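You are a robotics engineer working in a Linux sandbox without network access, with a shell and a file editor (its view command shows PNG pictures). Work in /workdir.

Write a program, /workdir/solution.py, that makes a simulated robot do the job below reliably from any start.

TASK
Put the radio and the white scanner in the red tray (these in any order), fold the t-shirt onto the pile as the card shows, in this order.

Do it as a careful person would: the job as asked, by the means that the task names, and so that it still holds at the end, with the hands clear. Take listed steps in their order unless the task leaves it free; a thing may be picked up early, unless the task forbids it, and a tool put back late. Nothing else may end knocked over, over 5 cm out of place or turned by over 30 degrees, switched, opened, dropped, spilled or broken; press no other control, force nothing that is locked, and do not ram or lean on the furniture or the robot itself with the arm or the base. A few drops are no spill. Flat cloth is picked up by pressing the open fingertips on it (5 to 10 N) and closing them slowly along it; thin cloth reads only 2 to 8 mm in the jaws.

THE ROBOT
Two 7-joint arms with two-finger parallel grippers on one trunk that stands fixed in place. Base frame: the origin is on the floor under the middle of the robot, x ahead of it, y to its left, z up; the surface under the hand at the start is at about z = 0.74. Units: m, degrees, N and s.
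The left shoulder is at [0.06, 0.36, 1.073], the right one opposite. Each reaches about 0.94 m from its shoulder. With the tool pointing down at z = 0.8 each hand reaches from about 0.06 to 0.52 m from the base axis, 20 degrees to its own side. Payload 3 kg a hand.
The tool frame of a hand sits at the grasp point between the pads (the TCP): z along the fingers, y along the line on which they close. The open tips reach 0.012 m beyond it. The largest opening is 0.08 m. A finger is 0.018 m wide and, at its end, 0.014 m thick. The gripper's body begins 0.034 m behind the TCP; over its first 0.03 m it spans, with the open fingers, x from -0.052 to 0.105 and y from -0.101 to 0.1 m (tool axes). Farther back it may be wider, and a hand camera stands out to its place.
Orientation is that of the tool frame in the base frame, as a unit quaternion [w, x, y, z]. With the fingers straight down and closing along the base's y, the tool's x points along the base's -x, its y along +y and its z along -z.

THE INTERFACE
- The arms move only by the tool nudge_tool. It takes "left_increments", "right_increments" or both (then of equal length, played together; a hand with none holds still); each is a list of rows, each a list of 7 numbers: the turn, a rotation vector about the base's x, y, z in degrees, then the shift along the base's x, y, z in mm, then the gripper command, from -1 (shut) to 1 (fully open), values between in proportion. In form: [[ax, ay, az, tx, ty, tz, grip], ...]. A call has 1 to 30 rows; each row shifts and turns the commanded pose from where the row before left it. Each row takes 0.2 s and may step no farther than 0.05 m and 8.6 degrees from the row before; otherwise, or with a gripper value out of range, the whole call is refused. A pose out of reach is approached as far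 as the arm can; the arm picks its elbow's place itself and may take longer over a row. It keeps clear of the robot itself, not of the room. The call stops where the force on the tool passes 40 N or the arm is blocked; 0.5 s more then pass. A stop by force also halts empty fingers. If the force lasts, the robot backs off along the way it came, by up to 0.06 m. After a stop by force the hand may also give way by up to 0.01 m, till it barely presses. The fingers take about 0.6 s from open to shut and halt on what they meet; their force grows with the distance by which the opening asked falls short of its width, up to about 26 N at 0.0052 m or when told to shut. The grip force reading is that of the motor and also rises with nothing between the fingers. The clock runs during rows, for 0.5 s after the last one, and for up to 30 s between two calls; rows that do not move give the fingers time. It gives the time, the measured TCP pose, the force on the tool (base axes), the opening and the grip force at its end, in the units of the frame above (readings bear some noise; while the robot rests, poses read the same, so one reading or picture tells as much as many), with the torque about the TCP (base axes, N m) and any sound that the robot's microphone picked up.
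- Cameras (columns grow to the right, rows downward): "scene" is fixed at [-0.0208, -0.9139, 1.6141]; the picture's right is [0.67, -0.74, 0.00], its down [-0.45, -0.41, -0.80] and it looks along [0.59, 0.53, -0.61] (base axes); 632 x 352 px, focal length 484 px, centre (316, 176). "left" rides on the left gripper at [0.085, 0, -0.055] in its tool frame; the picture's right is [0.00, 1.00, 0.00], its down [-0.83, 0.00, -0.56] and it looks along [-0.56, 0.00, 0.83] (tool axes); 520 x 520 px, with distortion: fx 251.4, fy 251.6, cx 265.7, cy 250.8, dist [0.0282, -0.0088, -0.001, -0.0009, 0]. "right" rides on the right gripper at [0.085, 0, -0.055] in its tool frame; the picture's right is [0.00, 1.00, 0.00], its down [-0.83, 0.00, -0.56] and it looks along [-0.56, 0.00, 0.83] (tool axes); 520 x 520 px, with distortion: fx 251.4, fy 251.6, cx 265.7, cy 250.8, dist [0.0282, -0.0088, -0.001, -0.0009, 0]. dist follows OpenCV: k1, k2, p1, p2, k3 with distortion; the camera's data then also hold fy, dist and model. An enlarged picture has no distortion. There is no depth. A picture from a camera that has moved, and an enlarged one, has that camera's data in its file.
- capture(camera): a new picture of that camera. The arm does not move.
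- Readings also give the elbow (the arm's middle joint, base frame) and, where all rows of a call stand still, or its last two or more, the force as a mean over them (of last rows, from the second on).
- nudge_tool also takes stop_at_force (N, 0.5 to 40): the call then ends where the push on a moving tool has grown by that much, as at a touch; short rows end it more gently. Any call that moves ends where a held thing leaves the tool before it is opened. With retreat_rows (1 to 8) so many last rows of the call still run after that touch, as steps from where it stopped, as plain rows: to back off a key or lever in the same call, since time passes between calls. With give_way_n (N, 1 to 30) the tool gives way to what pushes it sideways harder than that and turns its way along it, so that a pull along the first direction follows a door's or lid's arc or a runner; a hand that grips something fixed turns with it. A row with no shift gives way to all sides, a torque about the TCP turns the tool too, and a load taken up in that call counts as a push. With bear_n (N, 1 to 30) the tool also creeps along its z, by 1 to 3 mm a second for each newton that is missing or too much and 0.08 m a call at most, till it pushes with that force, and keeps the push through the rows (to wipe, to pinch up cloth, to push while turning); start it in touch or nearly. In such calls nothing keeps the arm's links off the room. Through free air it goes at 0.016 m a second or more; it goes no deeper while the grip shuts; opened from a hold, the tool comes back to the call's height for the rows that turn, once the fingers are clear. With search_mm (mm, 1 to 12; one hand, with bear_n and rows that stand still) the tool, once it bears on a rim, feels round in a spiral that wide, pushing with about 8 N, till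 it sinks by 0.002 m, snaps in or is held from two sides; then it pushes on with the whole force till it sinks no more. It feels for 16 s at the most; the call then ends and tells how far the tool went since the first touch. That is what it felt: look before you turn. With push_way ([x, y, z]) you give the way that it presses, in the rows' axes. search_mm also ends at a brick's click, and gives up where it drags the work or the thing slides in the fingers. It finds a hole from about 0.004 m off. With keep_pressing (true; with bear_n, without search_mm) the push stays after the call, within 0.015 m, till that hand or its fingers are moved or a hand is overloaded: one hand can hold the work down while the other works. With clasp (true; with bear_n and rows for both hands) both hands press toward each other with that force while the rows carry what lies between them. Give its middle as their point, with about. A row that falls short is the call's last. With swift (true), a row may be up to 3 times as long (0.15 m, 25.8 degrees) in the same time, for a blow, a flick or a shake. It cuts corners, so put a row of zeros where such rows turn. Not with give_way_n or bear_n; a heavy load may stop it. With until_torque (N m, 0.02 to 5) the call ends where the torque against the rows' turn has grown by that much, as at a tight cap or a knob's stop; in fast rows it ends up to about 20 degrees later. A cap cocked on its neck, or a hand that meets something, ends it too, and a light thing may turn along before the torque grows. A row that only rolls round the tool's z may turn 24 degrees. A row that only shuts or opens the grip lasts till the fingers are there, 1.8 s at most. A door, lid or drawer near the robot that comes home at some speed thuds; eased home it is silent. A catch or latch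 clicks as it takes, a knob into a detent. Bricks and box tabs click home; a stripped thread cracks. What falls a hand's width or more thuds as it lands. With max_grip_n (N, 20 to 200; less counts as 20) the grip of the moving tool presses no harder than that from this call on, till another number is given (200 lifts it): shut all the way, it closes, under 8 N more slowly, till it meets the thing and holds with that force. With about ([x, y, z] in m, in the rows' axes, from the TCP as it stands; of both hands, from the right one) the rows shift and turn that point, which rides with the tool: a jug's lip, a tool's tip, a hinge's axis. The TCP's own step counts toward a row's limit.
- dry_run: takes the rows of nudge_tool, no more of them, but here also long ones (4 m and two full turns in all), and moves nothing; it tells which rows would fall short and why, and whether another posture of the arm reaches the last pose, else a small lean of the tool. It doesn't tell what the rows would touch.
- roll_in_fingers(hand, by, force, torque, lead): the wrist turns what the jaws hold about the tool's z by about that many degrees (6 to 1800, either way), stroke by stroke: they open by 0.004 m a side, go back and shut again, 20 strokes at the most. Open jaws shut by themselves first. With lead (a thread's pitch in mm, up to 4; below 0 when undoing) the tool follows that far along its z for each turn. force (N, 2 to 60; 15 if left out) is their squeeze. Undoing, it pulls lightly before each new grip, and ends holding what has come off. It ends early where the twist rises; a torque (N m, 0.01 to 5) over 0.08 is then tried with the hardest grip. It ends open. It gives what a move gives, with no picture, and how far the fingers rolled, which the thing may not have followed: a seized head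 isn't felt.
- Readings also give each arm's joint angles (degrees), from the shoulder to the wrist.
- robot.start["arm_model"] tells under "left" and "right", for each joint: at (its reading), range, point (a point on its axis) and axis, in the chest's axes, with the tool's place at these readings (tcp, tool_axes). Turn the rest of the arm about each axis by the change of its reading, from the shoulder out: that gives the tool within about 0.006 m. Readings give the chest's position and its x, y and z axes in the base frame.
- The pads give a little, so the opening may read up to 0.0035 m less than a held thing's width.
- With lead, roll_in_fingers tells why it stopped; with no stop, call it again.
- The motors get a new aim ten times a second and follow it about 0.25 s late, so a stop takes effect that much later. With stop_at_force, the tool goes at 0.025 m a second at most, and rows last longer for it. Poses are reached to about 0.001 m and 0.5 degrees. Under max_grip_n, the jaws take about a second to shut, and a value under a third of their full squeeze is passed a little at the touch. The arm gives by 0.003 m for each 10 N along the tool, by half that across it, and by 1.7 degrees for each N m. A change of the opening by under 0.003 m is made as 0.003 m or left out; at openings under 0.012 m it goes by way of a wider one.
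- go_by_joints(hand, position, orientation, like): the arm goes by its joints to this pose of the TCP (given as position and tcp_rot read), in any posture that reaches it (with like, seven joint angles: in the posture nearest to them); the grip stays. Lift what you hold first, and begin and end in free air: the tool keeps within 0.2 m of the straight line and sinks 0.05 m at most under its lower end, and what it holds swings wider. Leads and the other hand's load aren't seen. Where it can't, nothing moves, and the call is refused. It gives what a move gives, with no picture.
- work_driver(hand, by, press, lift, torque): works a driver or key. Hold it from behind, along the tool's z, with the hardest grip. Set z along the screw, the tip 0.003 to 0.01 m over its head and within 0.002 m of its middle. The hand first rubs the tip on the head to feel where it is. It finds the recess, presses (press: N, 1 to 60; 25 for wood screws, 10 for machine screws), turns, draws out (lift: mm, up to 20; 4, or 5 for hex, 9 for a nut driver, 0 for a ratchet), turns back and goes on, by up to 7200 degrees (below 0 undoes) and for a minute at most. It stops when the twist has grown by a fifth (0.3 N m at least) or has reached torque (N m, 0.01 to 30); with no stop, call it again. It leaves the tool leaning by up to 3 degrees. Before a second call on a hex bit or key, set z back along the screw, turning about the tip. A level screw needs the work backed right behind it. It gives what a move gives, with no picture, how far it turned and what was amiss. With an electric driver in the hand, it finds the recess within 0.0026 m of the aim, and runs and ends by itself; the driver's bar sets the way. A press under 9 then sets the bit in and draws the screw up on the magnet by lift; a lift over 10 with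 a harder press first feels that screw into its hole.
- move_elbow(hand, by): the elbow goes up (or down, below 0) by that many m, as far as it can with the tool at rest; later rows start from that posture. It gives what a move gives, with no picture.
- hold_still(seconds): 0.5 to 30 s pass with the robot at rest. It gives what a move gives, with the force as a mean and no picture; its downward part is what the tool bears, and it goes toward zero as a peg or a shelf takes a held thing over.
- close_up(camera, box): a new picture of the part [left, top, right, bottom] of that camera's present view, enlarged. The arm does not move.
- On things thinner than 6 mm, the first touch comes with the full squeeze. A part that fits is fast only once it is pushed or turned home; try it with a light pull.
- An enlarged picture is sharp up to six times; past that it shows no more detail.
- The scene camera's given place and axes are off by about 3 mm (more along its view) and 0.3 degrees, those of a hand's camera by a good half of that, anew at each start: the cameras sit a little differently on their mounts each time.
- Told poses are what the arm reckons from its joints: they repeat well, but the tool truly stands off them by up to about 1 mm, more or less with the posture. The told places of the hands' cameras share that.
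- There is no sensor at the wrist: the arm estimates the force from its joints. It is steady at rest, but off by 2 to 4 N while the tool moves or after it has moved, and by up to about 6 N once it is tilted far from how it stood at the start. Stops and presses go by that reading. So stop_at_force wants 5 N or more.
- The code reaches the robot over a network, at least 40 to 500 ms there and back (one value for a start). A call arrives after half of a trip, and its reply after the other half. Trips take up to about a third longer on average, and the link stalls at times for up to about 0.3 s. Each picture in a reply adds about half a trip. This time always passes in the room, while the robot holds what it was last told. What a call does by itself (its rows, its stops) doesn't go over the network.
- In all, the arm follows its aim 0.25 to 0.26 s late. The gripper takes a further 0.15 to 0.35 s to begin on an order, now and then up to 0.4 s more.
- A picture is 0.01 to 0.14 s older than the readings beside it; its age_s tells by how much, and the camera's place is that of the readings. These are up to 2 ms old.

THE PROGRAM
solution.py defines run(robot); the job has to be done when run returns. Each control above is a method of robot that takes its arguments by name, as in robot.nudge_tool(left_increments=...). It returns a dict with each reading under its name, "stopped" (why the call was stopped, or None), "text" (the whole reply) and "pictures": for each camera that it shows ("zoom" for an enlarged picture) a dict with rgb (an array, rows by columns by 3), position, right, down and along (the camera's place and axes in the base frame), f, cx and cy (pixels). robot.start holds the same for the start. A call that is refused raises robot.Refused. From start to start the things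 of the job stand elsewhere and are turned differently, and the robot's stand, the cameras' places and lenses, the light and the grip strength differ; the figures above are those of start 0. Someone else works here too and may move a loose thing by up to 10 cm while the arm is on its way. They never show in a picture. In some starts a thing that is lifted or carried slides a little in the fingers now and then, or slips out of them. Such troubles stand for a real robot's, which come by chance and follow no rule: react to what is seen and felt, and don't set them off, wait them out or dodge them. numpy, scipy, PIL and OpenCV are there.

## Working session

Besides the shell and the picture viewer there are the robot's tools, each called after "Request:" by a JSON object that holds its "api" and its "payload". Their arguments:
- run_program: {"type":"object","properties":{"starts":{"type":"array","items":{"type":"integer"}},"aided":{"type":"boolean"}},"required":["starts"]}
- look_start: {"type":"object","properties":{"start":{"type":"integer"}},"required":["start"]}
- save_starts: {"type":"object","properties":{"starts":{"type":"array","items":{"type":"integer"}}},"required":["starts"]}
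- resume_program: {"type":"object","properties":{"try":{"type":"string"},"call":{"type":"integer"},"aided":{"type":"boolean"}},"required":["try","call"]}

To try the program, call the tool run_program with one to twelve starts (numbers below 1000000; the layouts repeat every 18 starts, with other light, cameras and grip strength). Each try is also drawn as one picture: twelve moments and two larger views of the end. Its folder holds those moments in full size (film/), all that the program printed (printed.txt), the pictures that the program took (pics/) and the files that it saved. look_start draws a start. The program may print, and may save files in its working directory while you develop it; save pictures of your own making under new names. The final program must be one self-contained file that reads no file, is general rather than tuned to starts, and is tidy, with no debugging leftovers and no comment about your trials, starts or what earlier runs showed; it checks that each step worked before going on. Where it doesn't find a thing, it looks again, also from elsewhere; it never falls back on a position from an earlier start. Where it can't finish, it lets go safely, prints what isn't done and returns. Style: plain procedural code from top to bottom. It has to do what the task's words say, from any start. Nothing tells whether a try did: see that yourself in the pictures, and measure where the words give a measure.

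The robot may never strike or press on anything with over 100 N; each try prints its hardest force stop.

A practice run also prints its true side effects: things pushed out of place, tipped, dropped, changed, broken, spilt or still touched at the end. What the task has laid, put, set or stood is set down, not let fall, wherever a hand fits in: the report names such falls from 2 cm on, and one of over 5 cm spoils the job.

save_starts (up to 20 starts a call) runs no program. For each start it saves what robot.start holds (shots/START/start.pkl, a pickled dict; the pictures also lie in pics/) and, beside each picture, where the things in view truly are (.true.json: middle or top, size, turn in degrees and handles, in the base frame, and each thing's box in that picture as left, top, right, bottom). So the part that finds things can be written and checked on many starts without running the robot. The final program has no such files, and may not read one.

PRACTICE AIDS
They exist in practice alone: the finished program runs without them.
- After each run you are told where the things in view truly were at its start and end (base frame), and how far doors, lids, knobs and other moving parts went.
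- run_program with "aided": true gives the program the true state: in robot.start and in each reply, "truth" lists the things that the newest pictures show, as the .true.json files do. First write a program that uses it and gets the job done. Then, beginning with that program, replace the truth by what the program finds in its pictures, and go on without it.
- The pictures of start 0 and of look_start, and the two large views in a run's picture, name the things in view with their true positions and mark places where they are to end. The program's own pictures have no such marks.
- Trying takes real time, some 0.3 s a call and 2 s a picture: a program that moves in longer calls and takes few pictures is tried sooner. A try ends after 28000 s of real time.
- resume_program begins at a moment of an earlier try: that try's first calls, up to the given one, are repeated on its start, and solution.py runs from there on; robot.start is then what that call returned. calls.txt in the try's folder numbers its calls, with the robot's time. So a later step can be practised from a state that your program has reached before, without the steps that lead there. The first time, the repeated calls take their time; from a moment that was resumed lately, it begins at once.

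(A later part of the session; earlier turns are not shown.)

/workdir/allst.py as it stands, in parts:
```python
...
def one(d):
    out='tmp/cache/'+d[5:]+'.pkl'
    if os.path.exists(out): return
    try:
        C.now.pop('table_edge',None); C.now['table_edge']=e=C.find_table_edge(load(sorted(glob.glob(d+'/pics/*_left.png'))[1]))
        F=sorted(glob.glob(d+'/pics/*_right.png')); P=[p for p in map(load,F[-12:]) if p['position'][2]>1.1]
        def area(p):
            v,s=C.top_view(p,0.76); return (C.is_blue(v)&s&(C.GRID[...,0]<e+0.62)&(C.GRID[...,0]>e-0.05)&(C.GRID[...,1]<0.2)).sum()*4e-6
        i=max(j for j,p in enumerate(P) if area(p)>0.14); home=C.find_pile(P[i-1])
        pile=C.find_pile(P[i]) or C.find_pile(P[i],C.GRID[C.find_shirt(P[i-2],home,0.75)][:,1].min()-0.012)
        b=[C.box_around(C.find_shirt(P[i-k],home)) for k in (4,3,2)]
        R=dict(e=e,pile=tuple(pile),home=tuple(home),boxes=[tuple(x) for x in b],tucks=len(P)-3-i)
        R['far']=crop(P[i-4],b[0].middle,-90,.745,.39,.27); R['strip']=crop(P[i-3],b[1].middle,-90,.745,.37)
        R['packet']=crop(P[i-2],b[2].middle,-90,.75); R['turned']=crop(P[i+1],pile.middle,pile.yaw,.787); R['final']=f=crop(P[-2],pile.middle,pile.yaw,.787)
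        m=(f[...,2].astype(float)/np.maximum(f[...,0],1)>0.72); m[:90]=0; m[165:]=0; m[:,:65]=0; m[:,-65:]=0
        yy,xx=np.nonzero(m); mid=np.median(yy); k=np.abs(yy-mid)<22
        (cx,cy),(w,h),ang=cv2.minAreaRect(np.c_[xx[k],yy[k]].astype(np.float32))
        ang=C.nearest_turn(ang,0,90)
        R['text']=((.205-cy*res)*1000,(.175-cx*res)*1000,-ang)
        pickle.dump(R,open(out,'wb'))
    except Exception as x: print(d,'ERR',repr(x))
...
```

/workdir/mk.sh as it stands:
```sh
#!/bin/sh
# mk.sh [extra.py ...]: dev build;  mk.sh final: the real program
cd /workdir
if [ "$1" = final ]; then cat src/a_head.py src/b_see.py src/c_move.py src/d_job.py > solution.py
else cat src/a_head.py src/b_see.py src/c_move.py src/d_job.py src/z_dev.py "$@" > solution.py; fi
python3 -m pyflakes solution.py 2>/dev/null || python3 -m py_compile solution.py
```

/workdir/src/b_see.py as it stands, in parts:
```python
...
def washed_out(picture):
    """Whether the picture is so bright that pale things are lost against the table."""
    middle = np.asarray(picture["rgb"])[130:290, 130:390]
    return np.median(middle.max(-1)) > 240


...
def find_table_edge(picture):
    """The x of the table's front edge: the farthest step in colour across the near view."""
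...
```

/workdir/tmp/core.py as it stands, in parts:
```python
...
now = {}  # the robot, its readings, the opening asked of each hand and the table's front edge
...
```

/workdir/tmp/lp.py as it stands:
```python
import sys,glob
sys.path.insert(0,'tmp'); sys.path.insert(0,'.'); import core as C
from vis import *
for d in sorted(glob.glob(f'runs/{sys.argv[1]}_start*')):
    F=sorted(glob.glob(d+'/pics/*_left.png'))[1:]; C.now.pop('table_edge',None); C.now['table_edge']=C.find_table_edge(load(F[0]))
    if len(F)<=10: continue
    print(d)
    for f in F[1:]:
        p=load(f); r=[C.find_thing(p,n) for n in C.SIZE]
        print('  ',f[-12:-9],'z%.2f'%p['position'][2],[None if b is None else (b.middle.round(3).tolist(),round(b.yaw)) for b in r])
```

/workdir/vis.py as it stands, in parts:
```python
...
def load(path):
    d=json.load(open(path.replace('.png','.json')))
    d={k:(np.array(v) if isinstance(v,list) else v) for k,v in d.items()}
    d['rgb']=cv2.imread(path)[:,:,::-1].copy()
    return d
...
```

Request:
{"api": "run_program", "payload": {"starts": [1451,1515,1516,1519,1525,1528,1532,1533,1540,1557,1562,1576], "aided": true}}

```text
start 1451: the program ran to its end; ended at 337 s after 145 calls; force stops 0; side effects: none; picture: runs/060_start1451/film.png
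truly, at the start (base frame, m): radio middle [0.303, 0.047, 0.753], turned 151.0 degrees; red tray top [0.47, 0.22, 0.744], turned -90.0 degrees; white scanner middle [0.507, -0.018, 0.751], turned 122.0 degrees; blue t-shirt middle [0.497, -0.335, 0.762], its own corners (two of the hem, then the upper outer ends) [[0.467, -0.413, 0.743], [0.278, -0.303, 0.742], [0.619, -0.058, 0.748], [0.417, -0.479, 0.741]], the middle of its top edge [0.703, -0.361, 0.742], 37% lying open; red tray middle [0.47, 0.22, 0.755], turned -90.0 degrees
truly, at the end (base frame, m): radio middle [0.415, 0.226, 0.757], turned 89.0 degrees; red tray top [0.47, 0.22, 0.744], turned -90.0 degrees; white scanner middle [0.53, 0.226, 0.755], turned 90.0 degrees; blue t-shirt middle [0.434, -0.768, 0.795], its own corners (two of the hem, then the upper outer ends) [[0.561, -0.724, 0.788], [0.564, -0.85, 0.8], [0.509, -0.827, 0.809], [0.501, -0.693, 0.796]], the middle of its top edge [0.615, -0.751, 0.781], 27% lying open; folded blue t-shirt middle [0.452, -0.769, 0.769], turned -84.0 degrees; folded blue t-shirt middle [0.464, -0.765, 0.749], turned -85.0 degrees

start 1515: the program ran to its end; ended at 376 s after 147 calls; force stops 1, the hardest at 40 N; side effects: none; picture: runs/060_start1515/film.png
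truly, at the start (base frame, m): radio middle [0.556, -0.043, 0.753], turned -142.0 degrees; red tray top [0.67, 0.27, 0.744], turned -90.0 degrees; white scanner middle [0.706, 0.06, 0.751], turned -19.0 degrees; blue t-shirt middle [0.7, -0.306, 0.762], its own corners (two of the hem, then the upper outer ends) [[0.667, -0.382, 0.743], [0.484, -0.265, 0.742], [0.834, -0.034, 0.748], [0.615, -0.447, 0.741]], the middle of its top edge [0.905, -0.34, 0.742], 37% lying open; red tray middle [0.67, 0.27, 0.755], turned -90.0 degrees
truly, at the end (base frame, m): radio middle [0.609, 0.268, 0.757], turned -90.0 degrees; red tray top [0.67, 0.27, 0.744], turned -90.0 degrees; white scanner middle [0.723, 0.27, 0.755], turned -90.0 degrees; blue t-shirt middle [0.645, -0.672, 0.795], its own corners (two of the hem, then the upper outer ends) [[0.753, -0.594, 0.798], [0.767, -0.711, 0.798], [0.742, -0.731, 0.807], [0.703, -0.582, 0.813]], the middle of its top edge [0.814, -0.65, 0.781], 27% lying open; folded blue t-shirt middle [0.658, -0.672, 0.769], turned -82.0 degrees; folded blue t-shirt middle [0.673, -0.666, 0.749], turned -84.0 degrees

start 1516: the program ran to its end; ended at 313 s after 145 calls; force stops 0; side effects: none; picture: runs/060_start1516/film.png
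truly, at the start (base frame, m): radio middle [0.388, 0.159, 0.753], turned 179.0 degrees; red tray top [0.47, 0.42, 0.744], turned -90.0 degrees; white scanner middle [0.626, 0.248, 0.751], turned -118.0 degrees; blue t-shirt middle [0.581, -0.14, 0.762], its own corners (two of the hem, then the upper outer ends) [[0.559, -0.22, 0.743], [0.36, -0.129, 0.742], [0.675, 0.149, 0.748], [0.516, -0.291, 0.741]], the middle of its top edge [0.788, -0.145, 0.742], 37% lying open; red tray middle [0.47, 0.42, 0.755], turned -90.0 degrees
truly, at the end (base frame, m): radio middle [0.418, 0.422, 0.757], turned 93.0 degrees; red tray top [0.47, 0.42, 0.744], turned -90.0 degrees; white scanner middle [0.532, 0.415, 0.755], turned -90.0 degrees; blue t-shirt middle [0.414, -0.505, 0.794], its own corners (two of the hem, then the upper outer ends) [[0.521, -0.471, 0.796], [0.531, -0.549, 0.793], [0.51, -0.585, 0.808], [0.485, -0.441, 0.797]], the middle of its top edge [0.597, -0.498, 0.781], 27% lying open; folded blue t-shirt middle [0.429, -0.508, 0.769], turned -88.0 degrees; folded blue t-shirt middle [0.443, -0.509, 0.749], turned -90.0 degrees; red tray middle [0.47, 0.42, 0.755], turned -90.0 degrees

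start 1519: the program ran to its end; ended at 328 s after 145 calls; force stops 0; side effects: none; picture: runs/060_start1519/film.png
truly, at the start (base frame, m): radio middle [0.361, 0.122, 0.753], turned -20.0 degrees; red tray top [0.52, 0.37, 0.744], turned -90.0 degrees; white scanner middle [0.706, 0.235, 0.751], turned 152.0 degrees; blue t-shirt middle [0.585, -0.193, 0.762], its own corners (two of the hem, then the upper outer ends) [[0.547, -0.267, 0.742], [0.372, -0.136, 0.742], [0.738, 0.069, 0.748], [0.49, -0.327, 0.741]], the middle of its top edge [0.787, -0.242, 0.742], 37% lying open; red tray middle [0.52, 0.37, 0.755], turned -90.0 degrees
truly, at the end (base frame, m): radio middle [0.458, 0.362, 0.757], turned -90.0 degrees; red tray top [0.52, 0.37, 0.744], turned -90.0 degrees; white scanner middle [0.572, 0.363, 0.755], turned 90.0 degrees; blue t-shirt middle [0.495, -0.571, 0.796], its own corners (two of the hem, then the upper outer ends) [[0.617, -0.549, 0.787], [0.601, -0.683, 0.8], [0.591, -0.649, 0.809], [0.583, -0.5, 0.809]], the middle of its top edge [0.675, -0.572, 0.781], 27% lying open; folded blue t-shirt middle [0.515, -0.566, 0.769], turned -92.0 degrees; folded blue t-shirt middle [0.53, -0.573, 0.749], turned -93.0 degrees; red tray middle [0.52, 0.37, 0.755], turned -90.0 degrees

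start 1525: the program ran to its end; ended at 348 s after 145 calls; force stops 0; side effects: none; picture: runs/060_start1525/film.png
truly, at the start (base frame, m): radio middle [0.402, 0.133, 0.753], turned -73.0 degrees; red tray top [0.57, 0.37, 0.744], turned -90.0 degrees; white scanner middle [0.737, 0.193, 0.751], turned -39.0 degrees; blue t-shirt middle [0.626, -0.174, 0.762], its own corners (two of the hem, then the upper outer ends) [[0.595, -0.251, 0.743], [0.409, -0.137, 0.742], [0.754, 0.101, 0.748], [0.544, -0.317, 0.741]], the middle of its top edge [0.831, -0.204, 0.742], 37% lying open; red tray middle [0.57, 0.37, 0.755], turned -90.0 degrees
truly, at the end (base frame, m): radio middle [0.515, 0.366, 0.757], turned -89.0 degrees; red tray top [0.57, 0.37, 0.744], turned -90.0 degrees; white scanner middle [0.629, 0.372, 0.755], turned -89.0 degrees; blue t-shirt middle [0.536, -0.57, 0.792], its own corners (two of the hem, then the upper outer ends) [[0.668, -0.523, 0.781], [0.642, -0.637, 0.786], [0.629, -0.658, 0.797], [0.635, -0.498, 0.804]], the middle of its top edge [0.726, -0.592, 0.778], 29% lying open; folded blue t-shirt middle [0.54, -0.577, 0.769], turned -99.0 degrees; folded blue t-shirt middle [0.554, -0.584, 0.749], turned -101.0 degrees; red tray middle [0.57, 0.37, 0.755], turned -90.0 degrees

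start 1528: the program ran to its end; ended at 406 s after 147 calls; force stops 0; side effects: none; picture: runs/060_start1528/film.png
truly, at the start (base frame, m): radio middle [0.327, 0.173, 0.753], turned 33.0 degrees; red tray top [0.47, 0.37, 0.744], turned -90.0 degrees; white scanner middle [0.56, 0.154, 0.751], turned -111.0 degrees; blue t-shirt middle [0.464, -0.185, 0.762], its own corners (two of the hem, then the upper outer ends) [[0.422, -0.257, 0.743], [0.253, -0.119, 0.742], [0.628, 0.07, 0.748], [0.363, -0.315, 0.741]], the middle of its top edge [0.663, -0.243, 0.742], 37% lying open; red tray middle [0.47, 0.37, 0.755], turned -90.0 degrees
truly, at the end (base frame, m): radio middle [0.411, 0.371, 0.757], turned 90.0 degrees; red tray top [0.47, 0.37, 0.744], turned -90.0 degrees; white scanner middle [0.525, 0.37, 0.755], turned -90.0 degrees; blue t-shirt middle [0.434, -0.641, 0.796], its own corners (two of the hem, then the upper outer ends) [[0.538, -0.603, 0.805], [0.55, -0.701, 0.782], [0.515, -0.715, 0.81], [0.523, -0.586, 0.803]], the middle of its top edge [0.618, -0.656, 0.781], 27% lying open; folded blue t-shirt middle [0.461, -0.635, 0.769], turned -92.0 degrees; folded blue t-shirt middle [0.476, -0.643, 0.749], turned -94.0 degrees; red tray middle [0.47, 0.37, 0.755], turned -90.0 degrees

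start 1532: the program ran to its end; ended at 346 s after 123 calls; force stops 0; side effects: none; picture: runs/060_start1532/film.png
truly, at the start (base frame, m): radio middle [0.3, 0.021, 0.753], turned -95.0 degrees; red tray top [0.47, 0.22, 0.744], turned -90.0 degrees; white scanner middle [0.396, -0.018, 0.751], turned -47.0 degrees; blue t-shirt middle [0.565, -0.345, 0.762], its own corners (two of the hem, then the upper outer ends) [[0.54, -0.424, 0.743], [0.345, -0.327, 0.742], [0.668, -0.06, 0.748], [0.495, -0.494, 0.741]], the middle of its top edge [0.772, -0.357, 0.742], 37% lying open; red tray middle [0.47, 0.22, 0.755], turned -90.0 degrees
truly, at the end (base frame, m): radio middle [0.413, 0.218, 0.757], turned -90.0 degrees; red tray top [0.47, 0.22, 0.744], turned -90.0 degrees; white scanner middle [0.528, 0.223, 0.755], turned -90.0 degrees; blue t-shirt middle [0.426, -0.738, 0.793], its own corners (two of the hem, then the upper outer ends) [[0.545, -0.692, 0.793], [0.573, -0.831, 0.783], [0.525, -0.806, 0.801], [0.495, -0.673, 0.803]], the middle of its top edge [0.605, -0.73, 0.781], 28% lying open; folded blue t-shirt middle [0.447, -0.74, 0.769], turned -88.0 degrees; folded blue t-shirt middle [0.461, -0.742, 0.749], turned -89.0 degrees

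start 1533: the program ran to its end; ended at 285 s after 123 calls; force stops 0; side effects: none; picture: runs/060_start1533/film.png
truly, at the start (base frame, m): radio middle [0.556, -0.043, 0.753], turned -142.0 degrees; red tray top [0.67, 0.27, 0.744], turned -90.0 degrees; white scanner middle [0.706, 0.06, 0.751], turned -19.0 degrees; blue t-shirt middle [0.7, -0.306, 0.762], its own corners (two of the hem, then the upper outer ends) [[0.667, -0.382, 0.743], [0.484, -0.265, 0.742], [0.834, -0.034, 0.748], [0.615, -0.447, 0.741]], the middle of its top edge [0.905, -0.34, 0.742], 37% lying open; red tray middle [0.67, 0.27, 0.755], turned -90.0 degrees
truly, at the end (base frame, m): radio middle [0.615, 0.27, 0.757], turned -89.0 degrees; red tray top [0.67, 0.27, 0.744], turned -90.0 degrees; white scanner middle [0.727, 0.274, 0.755], turned -90.0 degrees; blue t-shirt middle [0.64, -0.678, 0.795], its own corners (two of the hem, then the upper outer ends) [[0.768, -0.619, 0.784], [0.776, -0.712, 0.784], [0.727, -0.74, 0.811], [0.715, -0.59, 0.804]], the middle of its top edge [0.818, -0.653, 0.781], 27% lying open; folded blue t-shirt middle [0.652, -0.674, 0.769], turned -83.0 degrees; folded blue t-shirt middle [0.667, -0.67, 0.749], turned -84.0 degrees

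start 1540: the program ran to its end; ended at 291 s after 123 calls; force stops 0; side effects: none; picture: runs/060_start1540/film.png
truly, at the start (base frame, m): radio middle [0.434, 0.099, 0.753], turned -116.0 degrees; red tray top [0.52, 0.37, 0.744], turned -90.0 degrees; white scanner middle [0.591, 0.206, 0.751], turned 76.0 degrees; blue t-shirt middle [0.547, -0.195, 0.762], its own corners (two of the hem, then the upper outer ends) [[0.516, -0.272, 0.743], [0.329, -0.161, 0.742], [0.671, 0.082, 0.748], [0.466, -0.339, 0.741]], the middle of its top edge [0.752, -0.222, 0.742], 37% lying open; red tray middle [0.52, 0.37, 0.755], turned -90.0 degrees
truly, at the end (base frame, m): radio middle [0.462, 0.363, 0.757], turned -90.0 degrees; red tray top [0.52, 0.37, 0.744], turned -90.0 degrees; white scanner middle [0.576, 0.373, 0.755], turned 89.0 degrees; blue t-shirt middle [0.499, -0.542, 0.795], its own corners (two of the hem, then the upper outer ends) [[0.623, -0.492, 0.782], [0.621, -0.629, 0.784], [0.586, -0.615, 0.804], [0.592, -0.469, 0.806]], the middle of its top edge [0.68, -0.565, 0.781], 28% lying open; folded blue t-shirt middle [0.511, -0.539, 0.769], turned -96.0 degrees; folded blue t-shirt middle [0.526, -0.552, 0.749], turned -98.0 degrees; red tray middle [0.52, 0.37, 0.755], turned -90.0 degrees

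start 1557: the program ran to its end; ended at 356 s after 140 calls; force stops 0; side effects: none; picture: runs/060_start1557/film.png
truly, at the start (base frame, m): radio middle [0.328, 0.083, 0.753], turned 75.0 degrees; red tray top [0.47, 0.37, 0.744], turned -90.0 degrees; white scanner middle [0.434, 0.077, 0.751], turned 115.0 degrees; blue t-shirt middle [0.489, -0.215, 0.762], its own corners (two of the hem, then the upper outer ends) [[0.457, -0.292, 0.743], [0.272, -0.177, 0.742], [0.618, 0.06, 0.748], [0.406, -0.357, 0.741]], the middle of its top edge [0.694, -0.246, 0.742], 37% lying open; red tray middle [0.47, 0.37, 0.755], turned -90.0 degrees
truly, at the end (base frame, m): radio middle [0.413, 0.369, 0.757], turned 90.0 degrees; red tray top [0.47, 0.37, 0.744], turned -90.0 degrees; white scanner middle [0.526, 0.368, 0.755], turned 90.0 degrees; blue t-shirt middle [0.432, -0.637, 0.794], its own corners (two of the hem, then the upper outer ends) [[0.569, -0.591, 0.784], [0.561, -0.677, 0.789], [0.517, -0.694, 0.808], [0.492, -0.564, 0.802]], the middle of its top edge [0.607, -0.624, 0.781], 26% lying open; folded blue t-shirt middle [0.456, -0.628, 0.769], turned -82.0 degrees; folded blue t-shirt middle [0.469, -0.622, 0.749], turned -84.0 degrees; red tray middle [0.47, 0.37, 0.755], turned -90.0 degrees

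start 1562: the program ran to its end; ended at 288 s after 127 calls; force stops 0; side effects: none; picture: runs/060_start1562/film.png
truly, at the start (base frame, m): radio middle [0.384, 0.106, 0.753], turned 24.0 degrees; red tray top [0.47, 0.37, 0.744], turned -90.0 degrees; white scanner middle [0.628, 0.189, 0.751], turned 46.0 degrees; blue t-shirt middle [0.527, -0.193, 0.762], its own corners (two of the hem, then the upper outer ends) [[0.492, -0.268, 0.743], [0.312, -0.144, 0.742], [0.671, 0.074, 0.748], [0.437, -0.331, 0.741]], the middle of its top edge [0.731, -0.235, 0.742], 37% lying open; red tray middle [0.47, 0.37, 0.755], turned -90.0 degrees
truly, at the end (base frame, m): radio middle [0.413, 0.371, 0.757], turned -90.0 degrees; red tray top [0.47, 0.37, 0.744], turned -90.0 degrees; white scanner middle [0.527, 0.37, 0.755], turned 90.0 degrees; blue t-shirt middle [0.436, -0.535, 0.797], its own corners (two of the hem, then the upper outer ends) [[0.556, -0.519, 0.799], [0.565, -0.614, 0.785], [0.528, -0.603, 0.812], [0.522, -0.466, 0.803]], the middle of its top edge [0.61, -0.529, 0.781], 26% lying open; folded blue t-shirt middle [0.453, -0.534, 0.769], turned -90.0 degrees; folded blue t-shirt middle [0.469, -0.538, 0.749], turned -92.0 degrees; red tray middle [0.47, 0.37, 0.755], turned -90.0 degrees

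start 1576: the program ran to its end; ended at 282 s after 123 calls; force stops 0; side effects: none; picture: runs/060_start1576/film.png
truly, at the start (base frame, m): radio middle [0.434, 0.099, 0.753], turned -116.0 degrees; red tray top [0.52, 0.37, 0.744], turned -90.0 degrees; white scanner middle [0.591, 0.206, 0.751], turned 76.0 degrees; blue t-shirt middle [0.547, -0.195, 0.762], its own corners (two of the hem, then the upper outer ends) [[0.516, -0.272, 0.743], [0.329, -0.161, 0.742], [0.671, 0.082, 0.748], [0.466, -0.339, 0.741]], the middle of its top edge [0.752, -0.222, 0.742], 37% lying open; red tray middle [0.52, 0.37, 0.755], turned -90.0 degrees
truly, at the end (base frame, m): radio middle [0.46, 0.366, 0.757], turned -90.0 degrees; red tray top [0.52, 0.37, 0.744], turned -90.0 degrees; white scanner middle [0.574, 0.376, 0.755], turned 91.0 degrees; blue t-shirt middle [0.494, -0.549, 0.794], its own corners (two of the hem, then the upper outer ends) [[0.607, -0.513, 0.796], [0.609, -0.618, 0.781], [0.566, -0.622, 0.809], [0.567, -0.49, 0.803]], the middle of its top edge [0.672, -0.57, 0.781], 28% lying open; folded blue t-shirt middle [0.51, -0.541, 0.769], turned -96.0 degrees; folded blue t-shirt middle [0.525, -0.554, 0.749], turned -97.0 degrees; red tray middle [0.52, 0.37, 0.755], turned -90.0 degrees
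```

```bash
cd /workdir; cat > tmp/te.py <<'EOF'
import glob,sys
sys.path.insert(0,'tmp'); import core as C
from vis import load
def table_edge(d):
    C.now.pop('table_edge',None)
    p=load(sorted(glob.glob(d+'/pics/*_left.png'))[1])
    if C.washed_out(p): p=load(sorted(glob.glob(d+'/pics/*_right.png'))[1])
    return C.find_table_edge(p)
EOF
sed -i "s#C.find_table_edge(load(sorted(glob.glob(d+'/pics/\*_left.png'))\[1\]))#__import__('te').table_edge(d)#" chk.py allst.py tk.py
sed -i "s#    i=max(j for j,p in enumerate(P) if area(p)>0.14)\$#    i=max([j for j,p in enumerate(P) if area(p)>0.14],default=99)#" chk.py
python3 chk.py 060 tmp/fin.png; python3 allst.py 060 | grep ERR; python3 tmp/q.py 060; cat runs/060_*/printed.txt; grep -h find_table_edge runs/060_*/log.txt | tr '\n' ' '; grep -B3 -A3 "STOP" runs/060_start1515/log.txt | cut -c1-260
```

```text
1451 L11 over far/near/left/right [6, 4, 8, -1] tucks 0 pile back [11.0, 2.0]
1515 L3 over far/near/left/right [4, -2, 6, 3] tucks 0 pile back [-3.0, -0.0]
1516 L4 over far/near/left/right [8, 3, 5, -3] tucks 0 pile back [6.0, 1.0]
1519 L7 over far/near/left/right [7, 7, -3, 5] tucks 0 pile back [-2.0, -7.0]
1525 L13 over far/near/left/right [17, -3, 10, 2] tucks 0 pile back [-10.0, 5.0]
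1528 L16 over far/near/left/right [0, 13, 1, 6] tucks 0 pile back [-8.0, -5.0]
1532 L2 over far/near/left/right [1, 13, 11, -1] tucks 0 pile back [3.0, 5.0]
1533 L3 over far/near/left/right [10, -1, -1, 4] tucks 0 pile back [-6.0, -4.0]
1540 L10 over far/near/left/right [9, 3, -2, 7] tucks 0 pile back [-6.0, -6.0]
1557 L9 over far/near/left/right [-5, 13, -1, 6] tucks 1 pile back [0.0, -8.0]
1562 L14 over far/near/left/right [5, 2, 0, -2] tucks 0 pile back [3.0, -0.0]
1576 L10 over far/near/left/right [6, 2, -2, 12] tucks 0 pile back [-7.0, -11.0]
1519 bare    1   0 -0.2 | shirt    8    4  4.9 | g99 39.9 g90 17.8
1525 bare    0  -0 -0.1 | shirt   28    0  2.5 | g99 25.3 g90 15.3
1516 bare    1   0 -0.1 | shirt   17    5  1.9 | g99 23.2 g90 13.3
1451 bare    1  -0 -0.1 | shirt    9    4  1.1 | g99 21.8 g90 13.7
1532 bare    0  -0 -0.4 | shirt    6    9  2.6 | g99 20.5 g90 13.6
1576 bare    2   1 -0.2 | shirt   17  -12  1.0 | g99 19.9 g90 11.8
1515 bare    1  -0 -0.2 | shirt   15   -3  0.9 | g99 19.7 g90 12.8
1533 bare    1   0 -0.2 | shirt   20   -6  1.5 | g99 19.5 g90 12.9
1557 bare    0   0 -0.0 | shirt   -5   -3 -1.6 | g99 19.3 g90 13.0
1540 bare    2   0 -0.2 | shirt   21  -12  1.5 | g99 18.3 g90 12.7
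1528 bare    1   0 -0.3 | shirt    5   -5 -2.1 | g99 16.9 g90 11.3
1562 bare    1   0 -0.1 | shirt   17    6  2.0 | g99 15.7 g90 11.2
[ 0.9  0.2 -0.2 13.2 -1.1  1.4 21.7 13.3] [0.4 0.2 0.1 8.4 6.6 1.8 6.  1.7]
      find_table_edge() -> 0.2234       find_table_edge() -> 0.4208       find_table_edge() -> 0.2238       find_table_edge() -> 0.2654       find_table_edge() -> 0.3203       find_table_edge() -> 0.2166       find_table_edge() -> 0.2218       find_table_edge() -> 0.4218       find_table_edge() -> 0.2713       find_table_edge() -> 0.2232       find_table_edge() -> 0.2220       find_table_edge() -> 0.2681 135 let_go:473                   t=340/1463 r [ 0.633 -0.37   1.28 ] F[0.0, -1.2, -1.2] o0.0799 
136 slide_pile:763               t=344/1465 r [ 0.546 -0.203  0.8  ] F[-1.7, 0.9, 0.7] o0.0799 
137 slide_pile:764               t=347/1466 r [ 0.547 -0.203  0.756] F[-2.1, -0.3, 0.0] o0.0799 
138 slide_pile:767               t=359/1567 r [ 0.626 -0.467  0.758] F[-1.1, 1.8, -0.6] o0.0799 STOP stopped in row 7 (right hand): the force on the tool passed its limit at 40 N (the readings are from after the stop); the commanded pose is now the measured on
139 slide_pile:768               t=360/1570 r [ 0.626 -0.447  0.756] F[-0.3, 0.0, 0.3] o0.0799 
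140 slide_pile:767               t=364/1590 r [ 0.641 -0.522  0.757] F[-2.8, 2.2, 0.5] o0.0799 
141 slide_pile:768               t=366/1592 r [ 0.641 -0.503  0.756] F[-1.9, -0.4, -0.2] o0.0799 
```

View /workdir/tmp/fin.png

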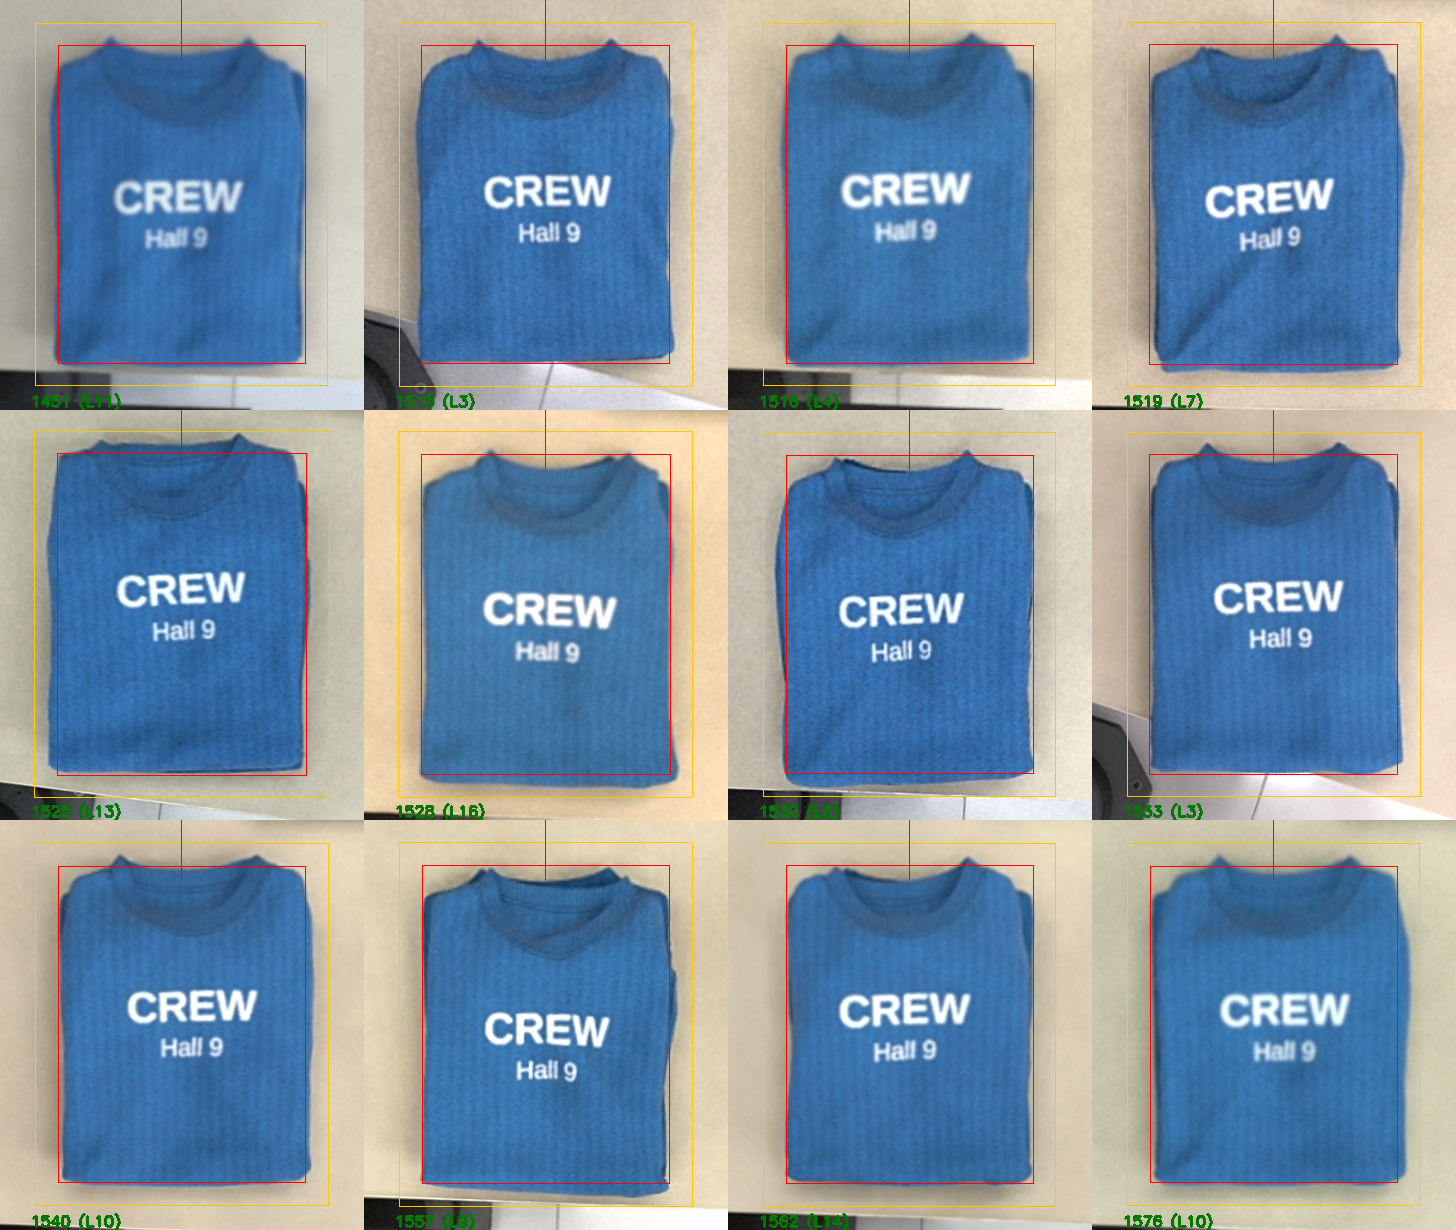

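```bash
cd /workdir && ./mk.sh final && cp solution.py tmp/final_v6.py && diff tmp/final_v5.py solution.py | grep '^>' ; awk 'length>100' solution.py
```

```text
> HANDS = ("left", "right")
> def washed_out(picture):
>     """Whether the picture is so bright that pale things are lost against the table."""
>     middle = np.asarray(picture["rgb"])[130:290, 130:390]
>     return np.median(middle.max(-1)) > 240
> 
> 
>     rgb = np.array(picture["rgb"], np.float32)
>     if washed_out(picture):  # blue then shows only as a slight lack of red, so that is deepened
>         rgb[(rgb[..., 2] > 245) & (rgb[..., 2] - rgb[..., 0] > 20), 0] *= 0.2
>     steps = x[(strength > 18) & (x < 0.55)]
> def step_aside(hand):
>     if length(position(hand)[:2] - ASIDE[hand]) > 0.02:
>         go(hand, to(ASIDE[hand], 1.15, facing()))
> 
> 
>     step_aside("left" if hand == "right" else "right")
> def search(target, find, what, cameras=("right",)):
>     """Look at the target, then from other places and with the next camera, till it is found."""
>     for hand in cameras:
>         for shift in ([0, 0], [0.07, -0.07], [-0.07, 0.07], [0.12, 0.12], [-0.05, -0.15]):
>             picture = look(hand, np.add(target, shift))
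>             if washed_out(picture) and hand != cameras[-1]:
>                 break
>             found = find(picture)
>             if found is not None:
>                 return found
> def release(away, opening=0.03, rise=0.005, hands=HANDS):
>     for hand in HANDS:
>     for hand in HANDS:
>     return search([now["table_edge"] + 0.26, 0.2], find, f"the {name} and the tray", HANDS)
>     picture = capture("left")
>     if contains(tray, thing.middle, 0.045) or washed_out(picture):
>     return find_thing(picture, name) or thing
>     step_aside("right")
>     patch = search(target, lambda picture: find_shirt(picture, pile, z), "the t-shirt")
>         patch, sleeve, hem = search([now["table_edge"] + 0.3, -0.2], find,
>     patch = search(pile.middle, lambda picture: find_on_pile(picture, pile), "the pile")
>     home = search([now["table_edge"] + 0.24, -0.63], find_pile, "the pile")
>     home = search(home.middle, find_pile, "the pile")
>         pile = search(pile.middle, lambda picture: find_pile(picture, shirt_y), "the pile")
>         now["table_edge"] = search([0.5, 0.2], find_table_edge, "the table's edge", HANDS)
```

Request:
{"api": "run_program", "payload": {"starts": [3006,3007,3008,3009,3010,3011,3012,3013,3014,3015,3016,3017]}}

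```text
start 3006: the program ran to its end; ended at 280 s after 122 calls; force stops 0; side effects: none; picture: runs/061_start3006/film.png
truly, at the start (base frame, m): radio middle [0.536, 0.11, 0.753], turned 100.0 degrees; red tray top [0.52, 0.37, 0.744], turned -90.0 degrees; white scanner middle [0.646, 0.198, 0.751], turned 91.0 degrees; blue t-shirt middle [0.598, -0.207, 0.762], its own corners (two of the hem, then the upper outer ends) [[0.565, -0.283, 0.743], [0.381, -0.166, 0.742], [0.73, 0.066, 0.748], [0.513, -0.348, 0.741]], the middle of its top edge [0.802, -0.24, 0.742], 37% lying open; red tray middle [0.52, 0.37, 0.755], turned -90.0 degrees
truly, at the end (base frame, m): radio middle [0.575, 0.373, 0.757], turned 90.0 degrees; red tray top [0.52, 0.37, 0.744], turned -90.0 degrees; white scanner middle [0.462, 0.373, 0.755], turned 91.0 degrees; blue t-shirt middle [0.484, -0.627, 0.796], its own corners (two of the hem, then the upper outer ends) [[0.598, -0.592, 0.788], [0.605, -0.679, 0.79], [0.579, -0.691, 0.803], [0.582, -0.556, 0.809]], the middle of its top edge [0.669, -0.637, 0.781], 27% lying open; red tray middle [0.52, 0.37, 0.755], turned -90.0 degrees

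start 3007: the program ran to its end; ended at 271 s after 120 calls; force stops 0; side effects: none; picture: runs/061_start3007/film.png
truly, at the start (base frame, m): radio middle [0.487, 0.168, 0.753], turned -1.0 degrees; red tray top [0.52, 0.37, 0.744], turned -90.0 degrees; white scanner middle [0.767, 0.15, 0.751], turned 19.0 degrees; blue t-shirt middle [0.506, -0.213, 0.762], its own corners (two of the hem, then the upper outer ends) [[0.475, -0.29, 0.743], [0.289, -0.177, 0.742], [0.633, 0.062, 0.748], [0.424, -0.356, 0.741]], the middle of its top edge [0.712, -0.243, 0.742], 37% lying open; red tray middle [0.52, 0.37, 0.755], turned -90.0 degrees
truly, at the end (base frame, m): radio middle [0.461, 0.364, 0.757], turned -90.0 degrees; red tray top [0.52, 0.37, 0.744], turned -90.0 degrees; white scanner middle [0.577, 0.367, 0.755], turned -90.0 degrees; blue t-shirt middle [0.499, -0.562, 0.793], its own corners (two of the hem, then the upper outer ends) [[0.618, -0.509, 0.792], [0.637, -0.635, 0.79], [0.581, -0.628, 0.803], [0.563, -0.494, 0.799]], the middle of its top edge [0.678, -0.553, 0.781], 27% lying open; red tray middle [0.52, 0.37, 0.755], turned -90.0 degrees

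start 3008: the program ran to its end; ended at 275 s after 125 calls; force stops 0; side effects: none; picture: runs/061_start3008/film.png
truly, at the start (base frame, m): radio middle [0.3, 0.021, 0.753], turned -95.0 degrees; red tray top [0.47, 0.22, 0.744], turned -90.0 degrees; white scanner middle [0.396, -0.018, 0.751], turned -47.0 degrees; blue t-shirt middle [0.565, -0.345, 0.762], its own corners (two of the hem, then the upper outer ends) [[0.54, -0.424, 0.743], [0.345, -0.327, 0.742], [0.668, -0.06, 0.748], [0.495, -0.494, 0.741]], the middle of its top edge [0.772, -0.357, 0.742], 37% lying open; red tray middle [0.47, 0.22, 0.755], turned -90.0 degrees
truly, at the end (base frame, m): radio middle [0.412, 0.218, 0.757], turned -91.0 degrees; red tray top [0.47, 0.22, 0.744], turned -90.0 degrees; white scanner middle [0.525, 0.224, 0.755], turned -90.0 degrees; blue t-shirt middle [0.413, -0.741, 0.794], its own corners (two of the hem, then the upper outer ends) [[0.541, -0.659, 0.781], [0.546, -0.834, 0.786], [0.505, -0.827, 0.799], [0.488, -0.662, 0.812]], the middle of its top edge [0.593, -0.715, 0.781], 29% lying open

start 3009: the program ran to its end; ended at 310 s after 120 calls; force stops 0; side effects: none; picture: runs/061_start3009/film.png
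truly, at the start (base frame, m): radio middle [0.556, -0.043, 0.753], turned -142.0 degrees; red tray top [0.67, 0.27, 0.744], turned -90.0 degrees; white scanner middle [0.706, 0.06, 0.751], turned -19.0 degrees; blue t-shirt middle [0.7, -0.306, 0.762], its own corners (two of the hem, then the upper outer ends) [[0.667, -0.382, 0.743], [0.484, -0.265, 0.742], [0.834, -0.034, 0.748], [0.615, -0.447, 0.741]], the middle of its top edge [0.905, -0.34, 0.742], 37% lying open; red tray middle [0.67, 0.27, 0.755], turned -90.0 degrees
truly, at the end (base frame, m): radio middle [0.614, 0.263, 0.757], turned -90.0 degrees; red tray top [0.67, 0.27, 0.744], turned -90.0 degrees; white scanner middle [0.728, 0.27, 0.755], turned -90.0 degrees; blue t-shirt middle [0.633, -0.685, 0.793], its own corners (two of the hem, then the upper outer ends) [[0.76, -0.605, 0.793], [0.779, -0.722, 0.785], [0.738, -0.754, 0.797], [0.697, -0.588, 0.808]], the middle of its top edge [0.806, -0.659, 0.781], 27% lying open

start 3010: the program ran to its end; ended at 282 s after 120 calls; force stops 0; side effects: none; picture: runs/061_start3010/film.png
truly, at the start (base frame, m): radio middle [0.388, 0.159, 0.753], turned 179.0 degrees; red tray top [0.47, 0.42, 0.744], turned -90.0 degrees; white scanner middle [0.627, 0.248, 0.751], turned -118.0 degrees; blue t-shirt middle [0.581, -0.14, 0.762], its own corners (two of the hem, then the upper outer ends) [[0.558, -0.22, 0.743], [0.36, -0.129, 0.742], [0.675, 0.148, 0.748], [0.516, -0.291, 0.741]], the middle of its top edge [0.788, -0.146, 0.742], 37% lying open; red tray middle [0.47, 0.42, 0.755], turned -90.0 degrees
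truly, at the end (base frame, m): radio middle [0.415, 0.418, 0.757], turned 89.0 degrees; red tray top [0.47, 0.42, 0.744], turned -90.0 degrees; white scanner middle [0.528, 0.423, 0.755], turned -90.0 degrees; blue t-shirt middle [0.416, -0.505, 0.793], its own corners (two of the hem, then the upper outer ends) [[0.543, -0.437, 0.786], [0.55, -0.581, 0.784], [0.495, -0.58, 0.804], [0.473, -0.423, 0.792]], the middle of its top edge [0.6, -0.509, 0.781], 28% lying open; red tray middle [0.47, 0.42, 0.755], turned -90.0 degrees

start 3011: the program ran to its end; ended at 332 s after 142 calls; force stops 0; side effects: none; picture: runs/061_start3011/film.png
truly, at the start (base frame, m): radio middle [0.477, 0.062, 0.753], turned -87.0 degrees; red tray top [0.52, 0.27, 0.744], turned -90.0 degrees; white scanner middle [0.673, 0.105, 0.751], turned 18.0 degrees; blue t-shirt middle [0.612, -0.291, 0.762], its own corners (two of the hem, then the upper outer ends) [[0.585, -0.369, 0.743], [0.393, -0.266, 0.742], [0.724, -0.009, 0.748], [0.537, -0.438, 0.741]], the middle of its top edge [0.818, -0.31, 0.742], 37% lying open; red tray middle [0.52, 0.27, 0.755], turned -90.0 degrees
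truly, at the end (base frame, m): radio middle [0.461, 0.263, 0.757], turned -87.0 degrees; red tray top [0.52, 0.27, 0.744], turned -90.0 degrees; white scanner middle [0.574, 0.27, 0.755], turned -90.0 degrees; blue t-shirt middle [0.513, -0.721, 0.795], its own corners (two of the hem, then the upper outer ends) [[0.635, -0.628, 0.782], [0.631, -0.806, 0.784], [0.612, -0.785, 0.811], [0.62, -0.647, 0.794]], the middle of its top edge [0.698, -0.726, 0.781], 28% lying open; red tray middle [0.52, 0.27, 0.755], turned -90.0 degrees

start 3012: the program ran to its end; ended at 327 s after 121 calls; force stops 1, the hardest at 40 N; side effects: none; picture: runs/061_start3012/film.png
truly, at the start (base frame, m): radio middle [0.431, 0.11, 0.753], turned 81.0 degrees; red tray top [0.47, 0.37, 0.744], turned -90.0 degrees; white scanner middle [0.606, 0.231, 0.751], turned 73.0 degrees; blue t-shirt middle [0.487, -0.194, 0.762], its own corners (two of the hem, then the upper outer ends) [[0.457, -0.272, 0.743], [0.268, -0.163, 0.742], [0.608, 0.084, 0.748], [0.408, -0.339, 0.741]], the middle of its top edge [0.693, -0.219, 0.742], 37% lying open; red tray middle [0.47, 0.37, 0.755], turned -90.0 degrees
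truly, at the end (base frame, m): radio middle [0.409, 0.371, 0.757], turned 90.0 degrees; red tray top [0.47, 0.37, 0.744], turned -90.0 degrees; white scanner middle [0.523, 0.372, 0.755], turned 90.0 degrees; blue t-shirt middle [0.413, -0.575, 0.794], its own corners (two of the hem, then the upper outer ends) [[0.541, -0.517, 0.788], [0.542, -0.673, 0.785], [0.501, -0.65, 0.808], [0.496, -0.509, 0.795]], the middle of its top edge [0.592, -0.584, 0.781], 27% lying open; red tray middle [0.47, 0.37, 0.755], turned -90.0 degrees

start 3013: the program ran to its end; ended at 275 s after 120 calls; force stops 0; side effects: none; picture: runs/061_start3013/film.png
truly, at the start (base frame, m): radio middle [0.361, 0.122, 0.753], turned -20.0 degrees; red tray top [0.52, 0.37, 0.744], turned -90.0 degrees; white scanner middle [0.706, 0.235, 0.751], turned 152.0 degrees; blue t-shirt middle [0.585, -0.193, 0.762], its own corners (two of the hem, then the upper outer ends) [[0.547, -0.267, 0.742], [0.372, -0.136, 0.742], [0.738, 0.069, 0.748], [0.49, -0.327, 0.741]], the middle of its top edge [0.787, -0.242, 0.742], 37% lying open; red tray middle [0.52, 0.37, 0.755], turned -90.0 degrees
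truly, at the end (base frame, m): radio middle [0.464, 0.372, 0.757], turned -89.0 degrees; red tray top [0.52, 0.37, 0.744], turned -90.0 degrees; white scanner middle [0.578, 0.374, 0.755], turned 90.0 degrees; blue t-shirt middle [0.499, -0.57, 0.794], its own corners (two of the hem, then the upper outer ends) [[0.633, -0.519, 0.782], [0.616, -0.655, 0.803], [0.582, -0.643, 0.807], [0.593, -0.496, 0.804]], the middle of its top edge [0.676, -0.587, 0.781], 27% lying open; red tray middle [0.52, 0.37, 0.755], turned -90.0 degrees

start 3014: the program ran to its end; ended at 275 s after 120 calls; force stops 0; side effects: none; picture: runs/061_start3014/film.png
truly, at the start (base frame, m): radio middle [0.546, 0.135, 0.753], turned -3.0 degrees; red tray top [0.52, 0.42, 0.744], turned -90.0 degrees; white scanner middle [0.587, 0.245, 0.751], turned -35.0 degrees; blue t-shirt middle [0.549, -0.141, 0.762], its own corners (two of the hem, then the upper outer ends) [[0.512, -0.215, 0.743], [0.335, -0.088, 0.742], [0.697, 0.123, 0.748], [0.456, -0.277, 0.741]], the middle of its top edge [0.751, -0.187, 0.742], 37% lying open; red tray middle [0.52, 0.42, 0.755], turned -90.0 degrees
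truly, at the end (base frame, m): radio middle [0.577, 0.416, 0.757], turned -90.0 degrees; red tray top [0.52, 0.42, 0.744], turned -90.0 degrees; white scanner middle [0.464, 0.421, 0.755], turned -90.0 degrees; blue t-shirt middle [0.495, -0.563, 0.794], its own corners (two of the hem, then the upper outer ends) [[0.592, -0.529, 0.797], [0.624, -0.654, 0.788], [0.583, -0.635, 0.807], [0.57, -0.485, 0.802]], the middle of its top edge [0.674, -0.567, 0.781], 26% lying open; red tray middle [0.52, 0.42, 0.755], turned -90.0 degrees

start 3015: the program ran to its end; ended at 270 s after 120 calls; force stops 0; side effects: none; picture: runs/061_start3015/film.png
truly, at the start (base frame, m): radio middle [0.328, 0.083, 0.753], turned 75.0 degrees; red tray top [0.47, 0.37, 0.744], turned -90.0 degrees; white scanner middle [0.434, 0.077, 0.751], turned 115.0 degrees; blue t-shirt middle [0.489, -0.215, 0.762], its own corners (two of the hem, then the upper outer ends) [[0.457, -0.292, 0.743], [0.272, -0.177, 0.742], [0.618, 0.059, 0.748], [0.406, -0.357, 0.741]], the middle of its top edge [0.694, -0.246, 0.742], 37% lying open; red tray middle [0.47, 0.37, 0.755], turned -90.0 degrees
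truly, at the end (base frame, m): radio middle [0.415, 0.37, 0.757], turned 90.0 degrees; red tray top [0.47, 0.37, 0.744], turned -90.0 degrees; white scanner middle [0.528, 0.372, 0.755], turned 89.0 degrees; blue t-shirt middle [0.437, -0.619, 0.792], its own corners (two of the hem, then the upper outer ends) [[0.569, -0.567, 0.789], [0.563, -0.669, 0.796], [0.544, -0.674, 0.802], [0.509, -0.544, 0.793]], the middle of its top edge [0.621, -0.582, 0.781], 28% lying open; red tray middle [0.47, 0.37, 0.755], turned -90.0 degrees

start 3016: the program ran to its end; ended at 317 s after 131 calls; force stops 0; side effects: none; picture: runs/061_start3016/film.png
truly, at the start (base frame, m): radio middle [0.434, 0.099, 0.753], turned -116.0 degrees; red tray top [0.52, 0.37, 0.744], turned -90.0 degrees; white scanner middle [0.591, 0.206, 0.751], turned 76.0 degrees; blue t-shirt middle [0.547, -0.195, 0.762], its own corners (two of the hem, then the upper outer ends) [[0.516, -0.272, 0.743], [0.329, -0.161, 0.742], [0.671, 0.082, 0.748], [0.466, -0.339, 0.741]], the middle of its top edge [0.752, -0.222, 0.742], 37% lying open; red tray middle [0.52, 0.37, 0.755], turned -90.0 degrees
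truly, at the end (base frame, m): radio middle [0.464, 0.366, 0.757], turned -89.0 degrees; red tray top [0.52, 0.37, 0.744], turned -90.0 degrees; white scanner middle [0.575, 0.374, 0.755], turned 91.0 degrees; blue t-shirt middle [0.502, -0.539, 0.794], its own corners (two of the hem, then the upper outer ends) [[0.619, -0.484, 0.793], [0.627, -0.642, 0.788], [0.581, -0.633, 0.81], [0.562, -0.469, 0.806]], the middle of its top edge [0.678, -0.562, 0.781], 26% lying open; red tray middle [0.52, 0.37, 0.755], turned -90.0 degrees

start 3017: the program ran to its end; ended at 283 s after 120 calls; force stops 0; side effects: none; picture: runs/061_start3017/film.png
truly, at the start (base frame, m): radio middle [0.303, 0.048, 0.753], turned 151.0 degrees; red tray top [0.47, 0.22, 0.744], turned -90.0 degrees; white scanner middle [0.507, -0.018, 0.751], turned 122.0 degrees; blue t-shirt middle [0.497, -0.335, 0.762], its own corners (two of the hem, then the upper outer ends) [[0.467, -0.412, 0.743], [0.279, -0.302, 0.742], [0.619, -0.057, 0.748], [0.417, -0.479, 0.741]], the middle of its top edge [0.703, -0.361, 0.742], 37% lying open; red tray middle [0.47, 0.22, 0.755], turned -90.0 degrees
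truly, at the end (base frame, m): radio middle [0.411, 0.221, 0.757], turned 90.0 degrees; red tray top [0.47, 0.22, 0.744], turned -90.0 degrees; white scanner middle [0.525, 0.22, 0.755], turned 89.0 degrees; blue t-shirt middle [0.431, -0.776, 0.793], its own corners (two of the hem, then the upper outer ends) [[0.532, -0.717, 0.799], [0.571, -0.842, 0.784], [0.522, -0.847, 0.807], [0.508, -0.694, 0.807]], the middle of its top edge [0.604, -0.758, 0.781], 27% lying open
```

```bash
cd /workdir; R=$(ls runs | tail -1 | cut -c1-3); python3 chk.py $R tmp/fin.png; python3 allst.py $R | grep ERR; python3 tmp/q.py $R | sed -n '1,3p;$p'; cat runs/${R}_*/printed.txt
```

```text
3006 L0 over far/near/left/right [10, 3, -2, 2] tucks 0 pile back [4.0, -2.0]
3007 L1 over far/near/left/right [-3, 10, 1, 12] tucks 0 pile back [3.0, -9.0]
3008 L2 over far/near/left/right [-2, 20, 13, 16] tucks 1 pile back [-0.0, -2.0]
3009 L3 over far/near/left/right [-4, 9, -1, 10] tucks 0 pile back [-11.0, -12.0]
3010 L4 over far/near/left/right [13, 3, 8, 6] tucks 0 pile back [8.0, 1.0]
3011 L5 over far/near/left/right [18, 0, 1, 9] tucks 2 pile back [14.0, -4.0]
3012 L6 over far/near/left/right [-3, 13, 1, 9] tucks 0 pile back [-10.0, -7.0]
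3013 L7 over far/near/left/right [6, 3, 1, 11] tucks 0 pile back [-2.0, -6.0]
3014 L8 over far/near/left/right [6, 3, 6, 2] tucks 0 pile back [8.0, -2.0]
3015 L9 over far/near/left/right [11, 8, 9, -2] tucks 0 pile back [9.0, 7.0]
3016 L10 over far/near/left/right [7, -3, 7, -1] tucks 0 pile back [-3.0, -1.0]
3017 L11 over far/near/left/right [1, 7, 7, 6] tucks 0 pile back [9.0, -5.0]
3009 bare    1   1  0.0 | shirt    2   -4  3.4 | g99 23.5 g90 14.1
3007 bare    1   0 -0.1 | shirt    3   -4  3.0 | g99 22.2 g90 12.8
3015 bare    0   0  0.1 | shirt   15   13  3.8 | g99 21.7 g90 13.5
[ 0.9  0.1 -0.1 11.6 -0.2  1.4 19.3 12.4] [ 0.4  0.3  0.2  7.4 11.1  2.9  2.5  1.1]
```

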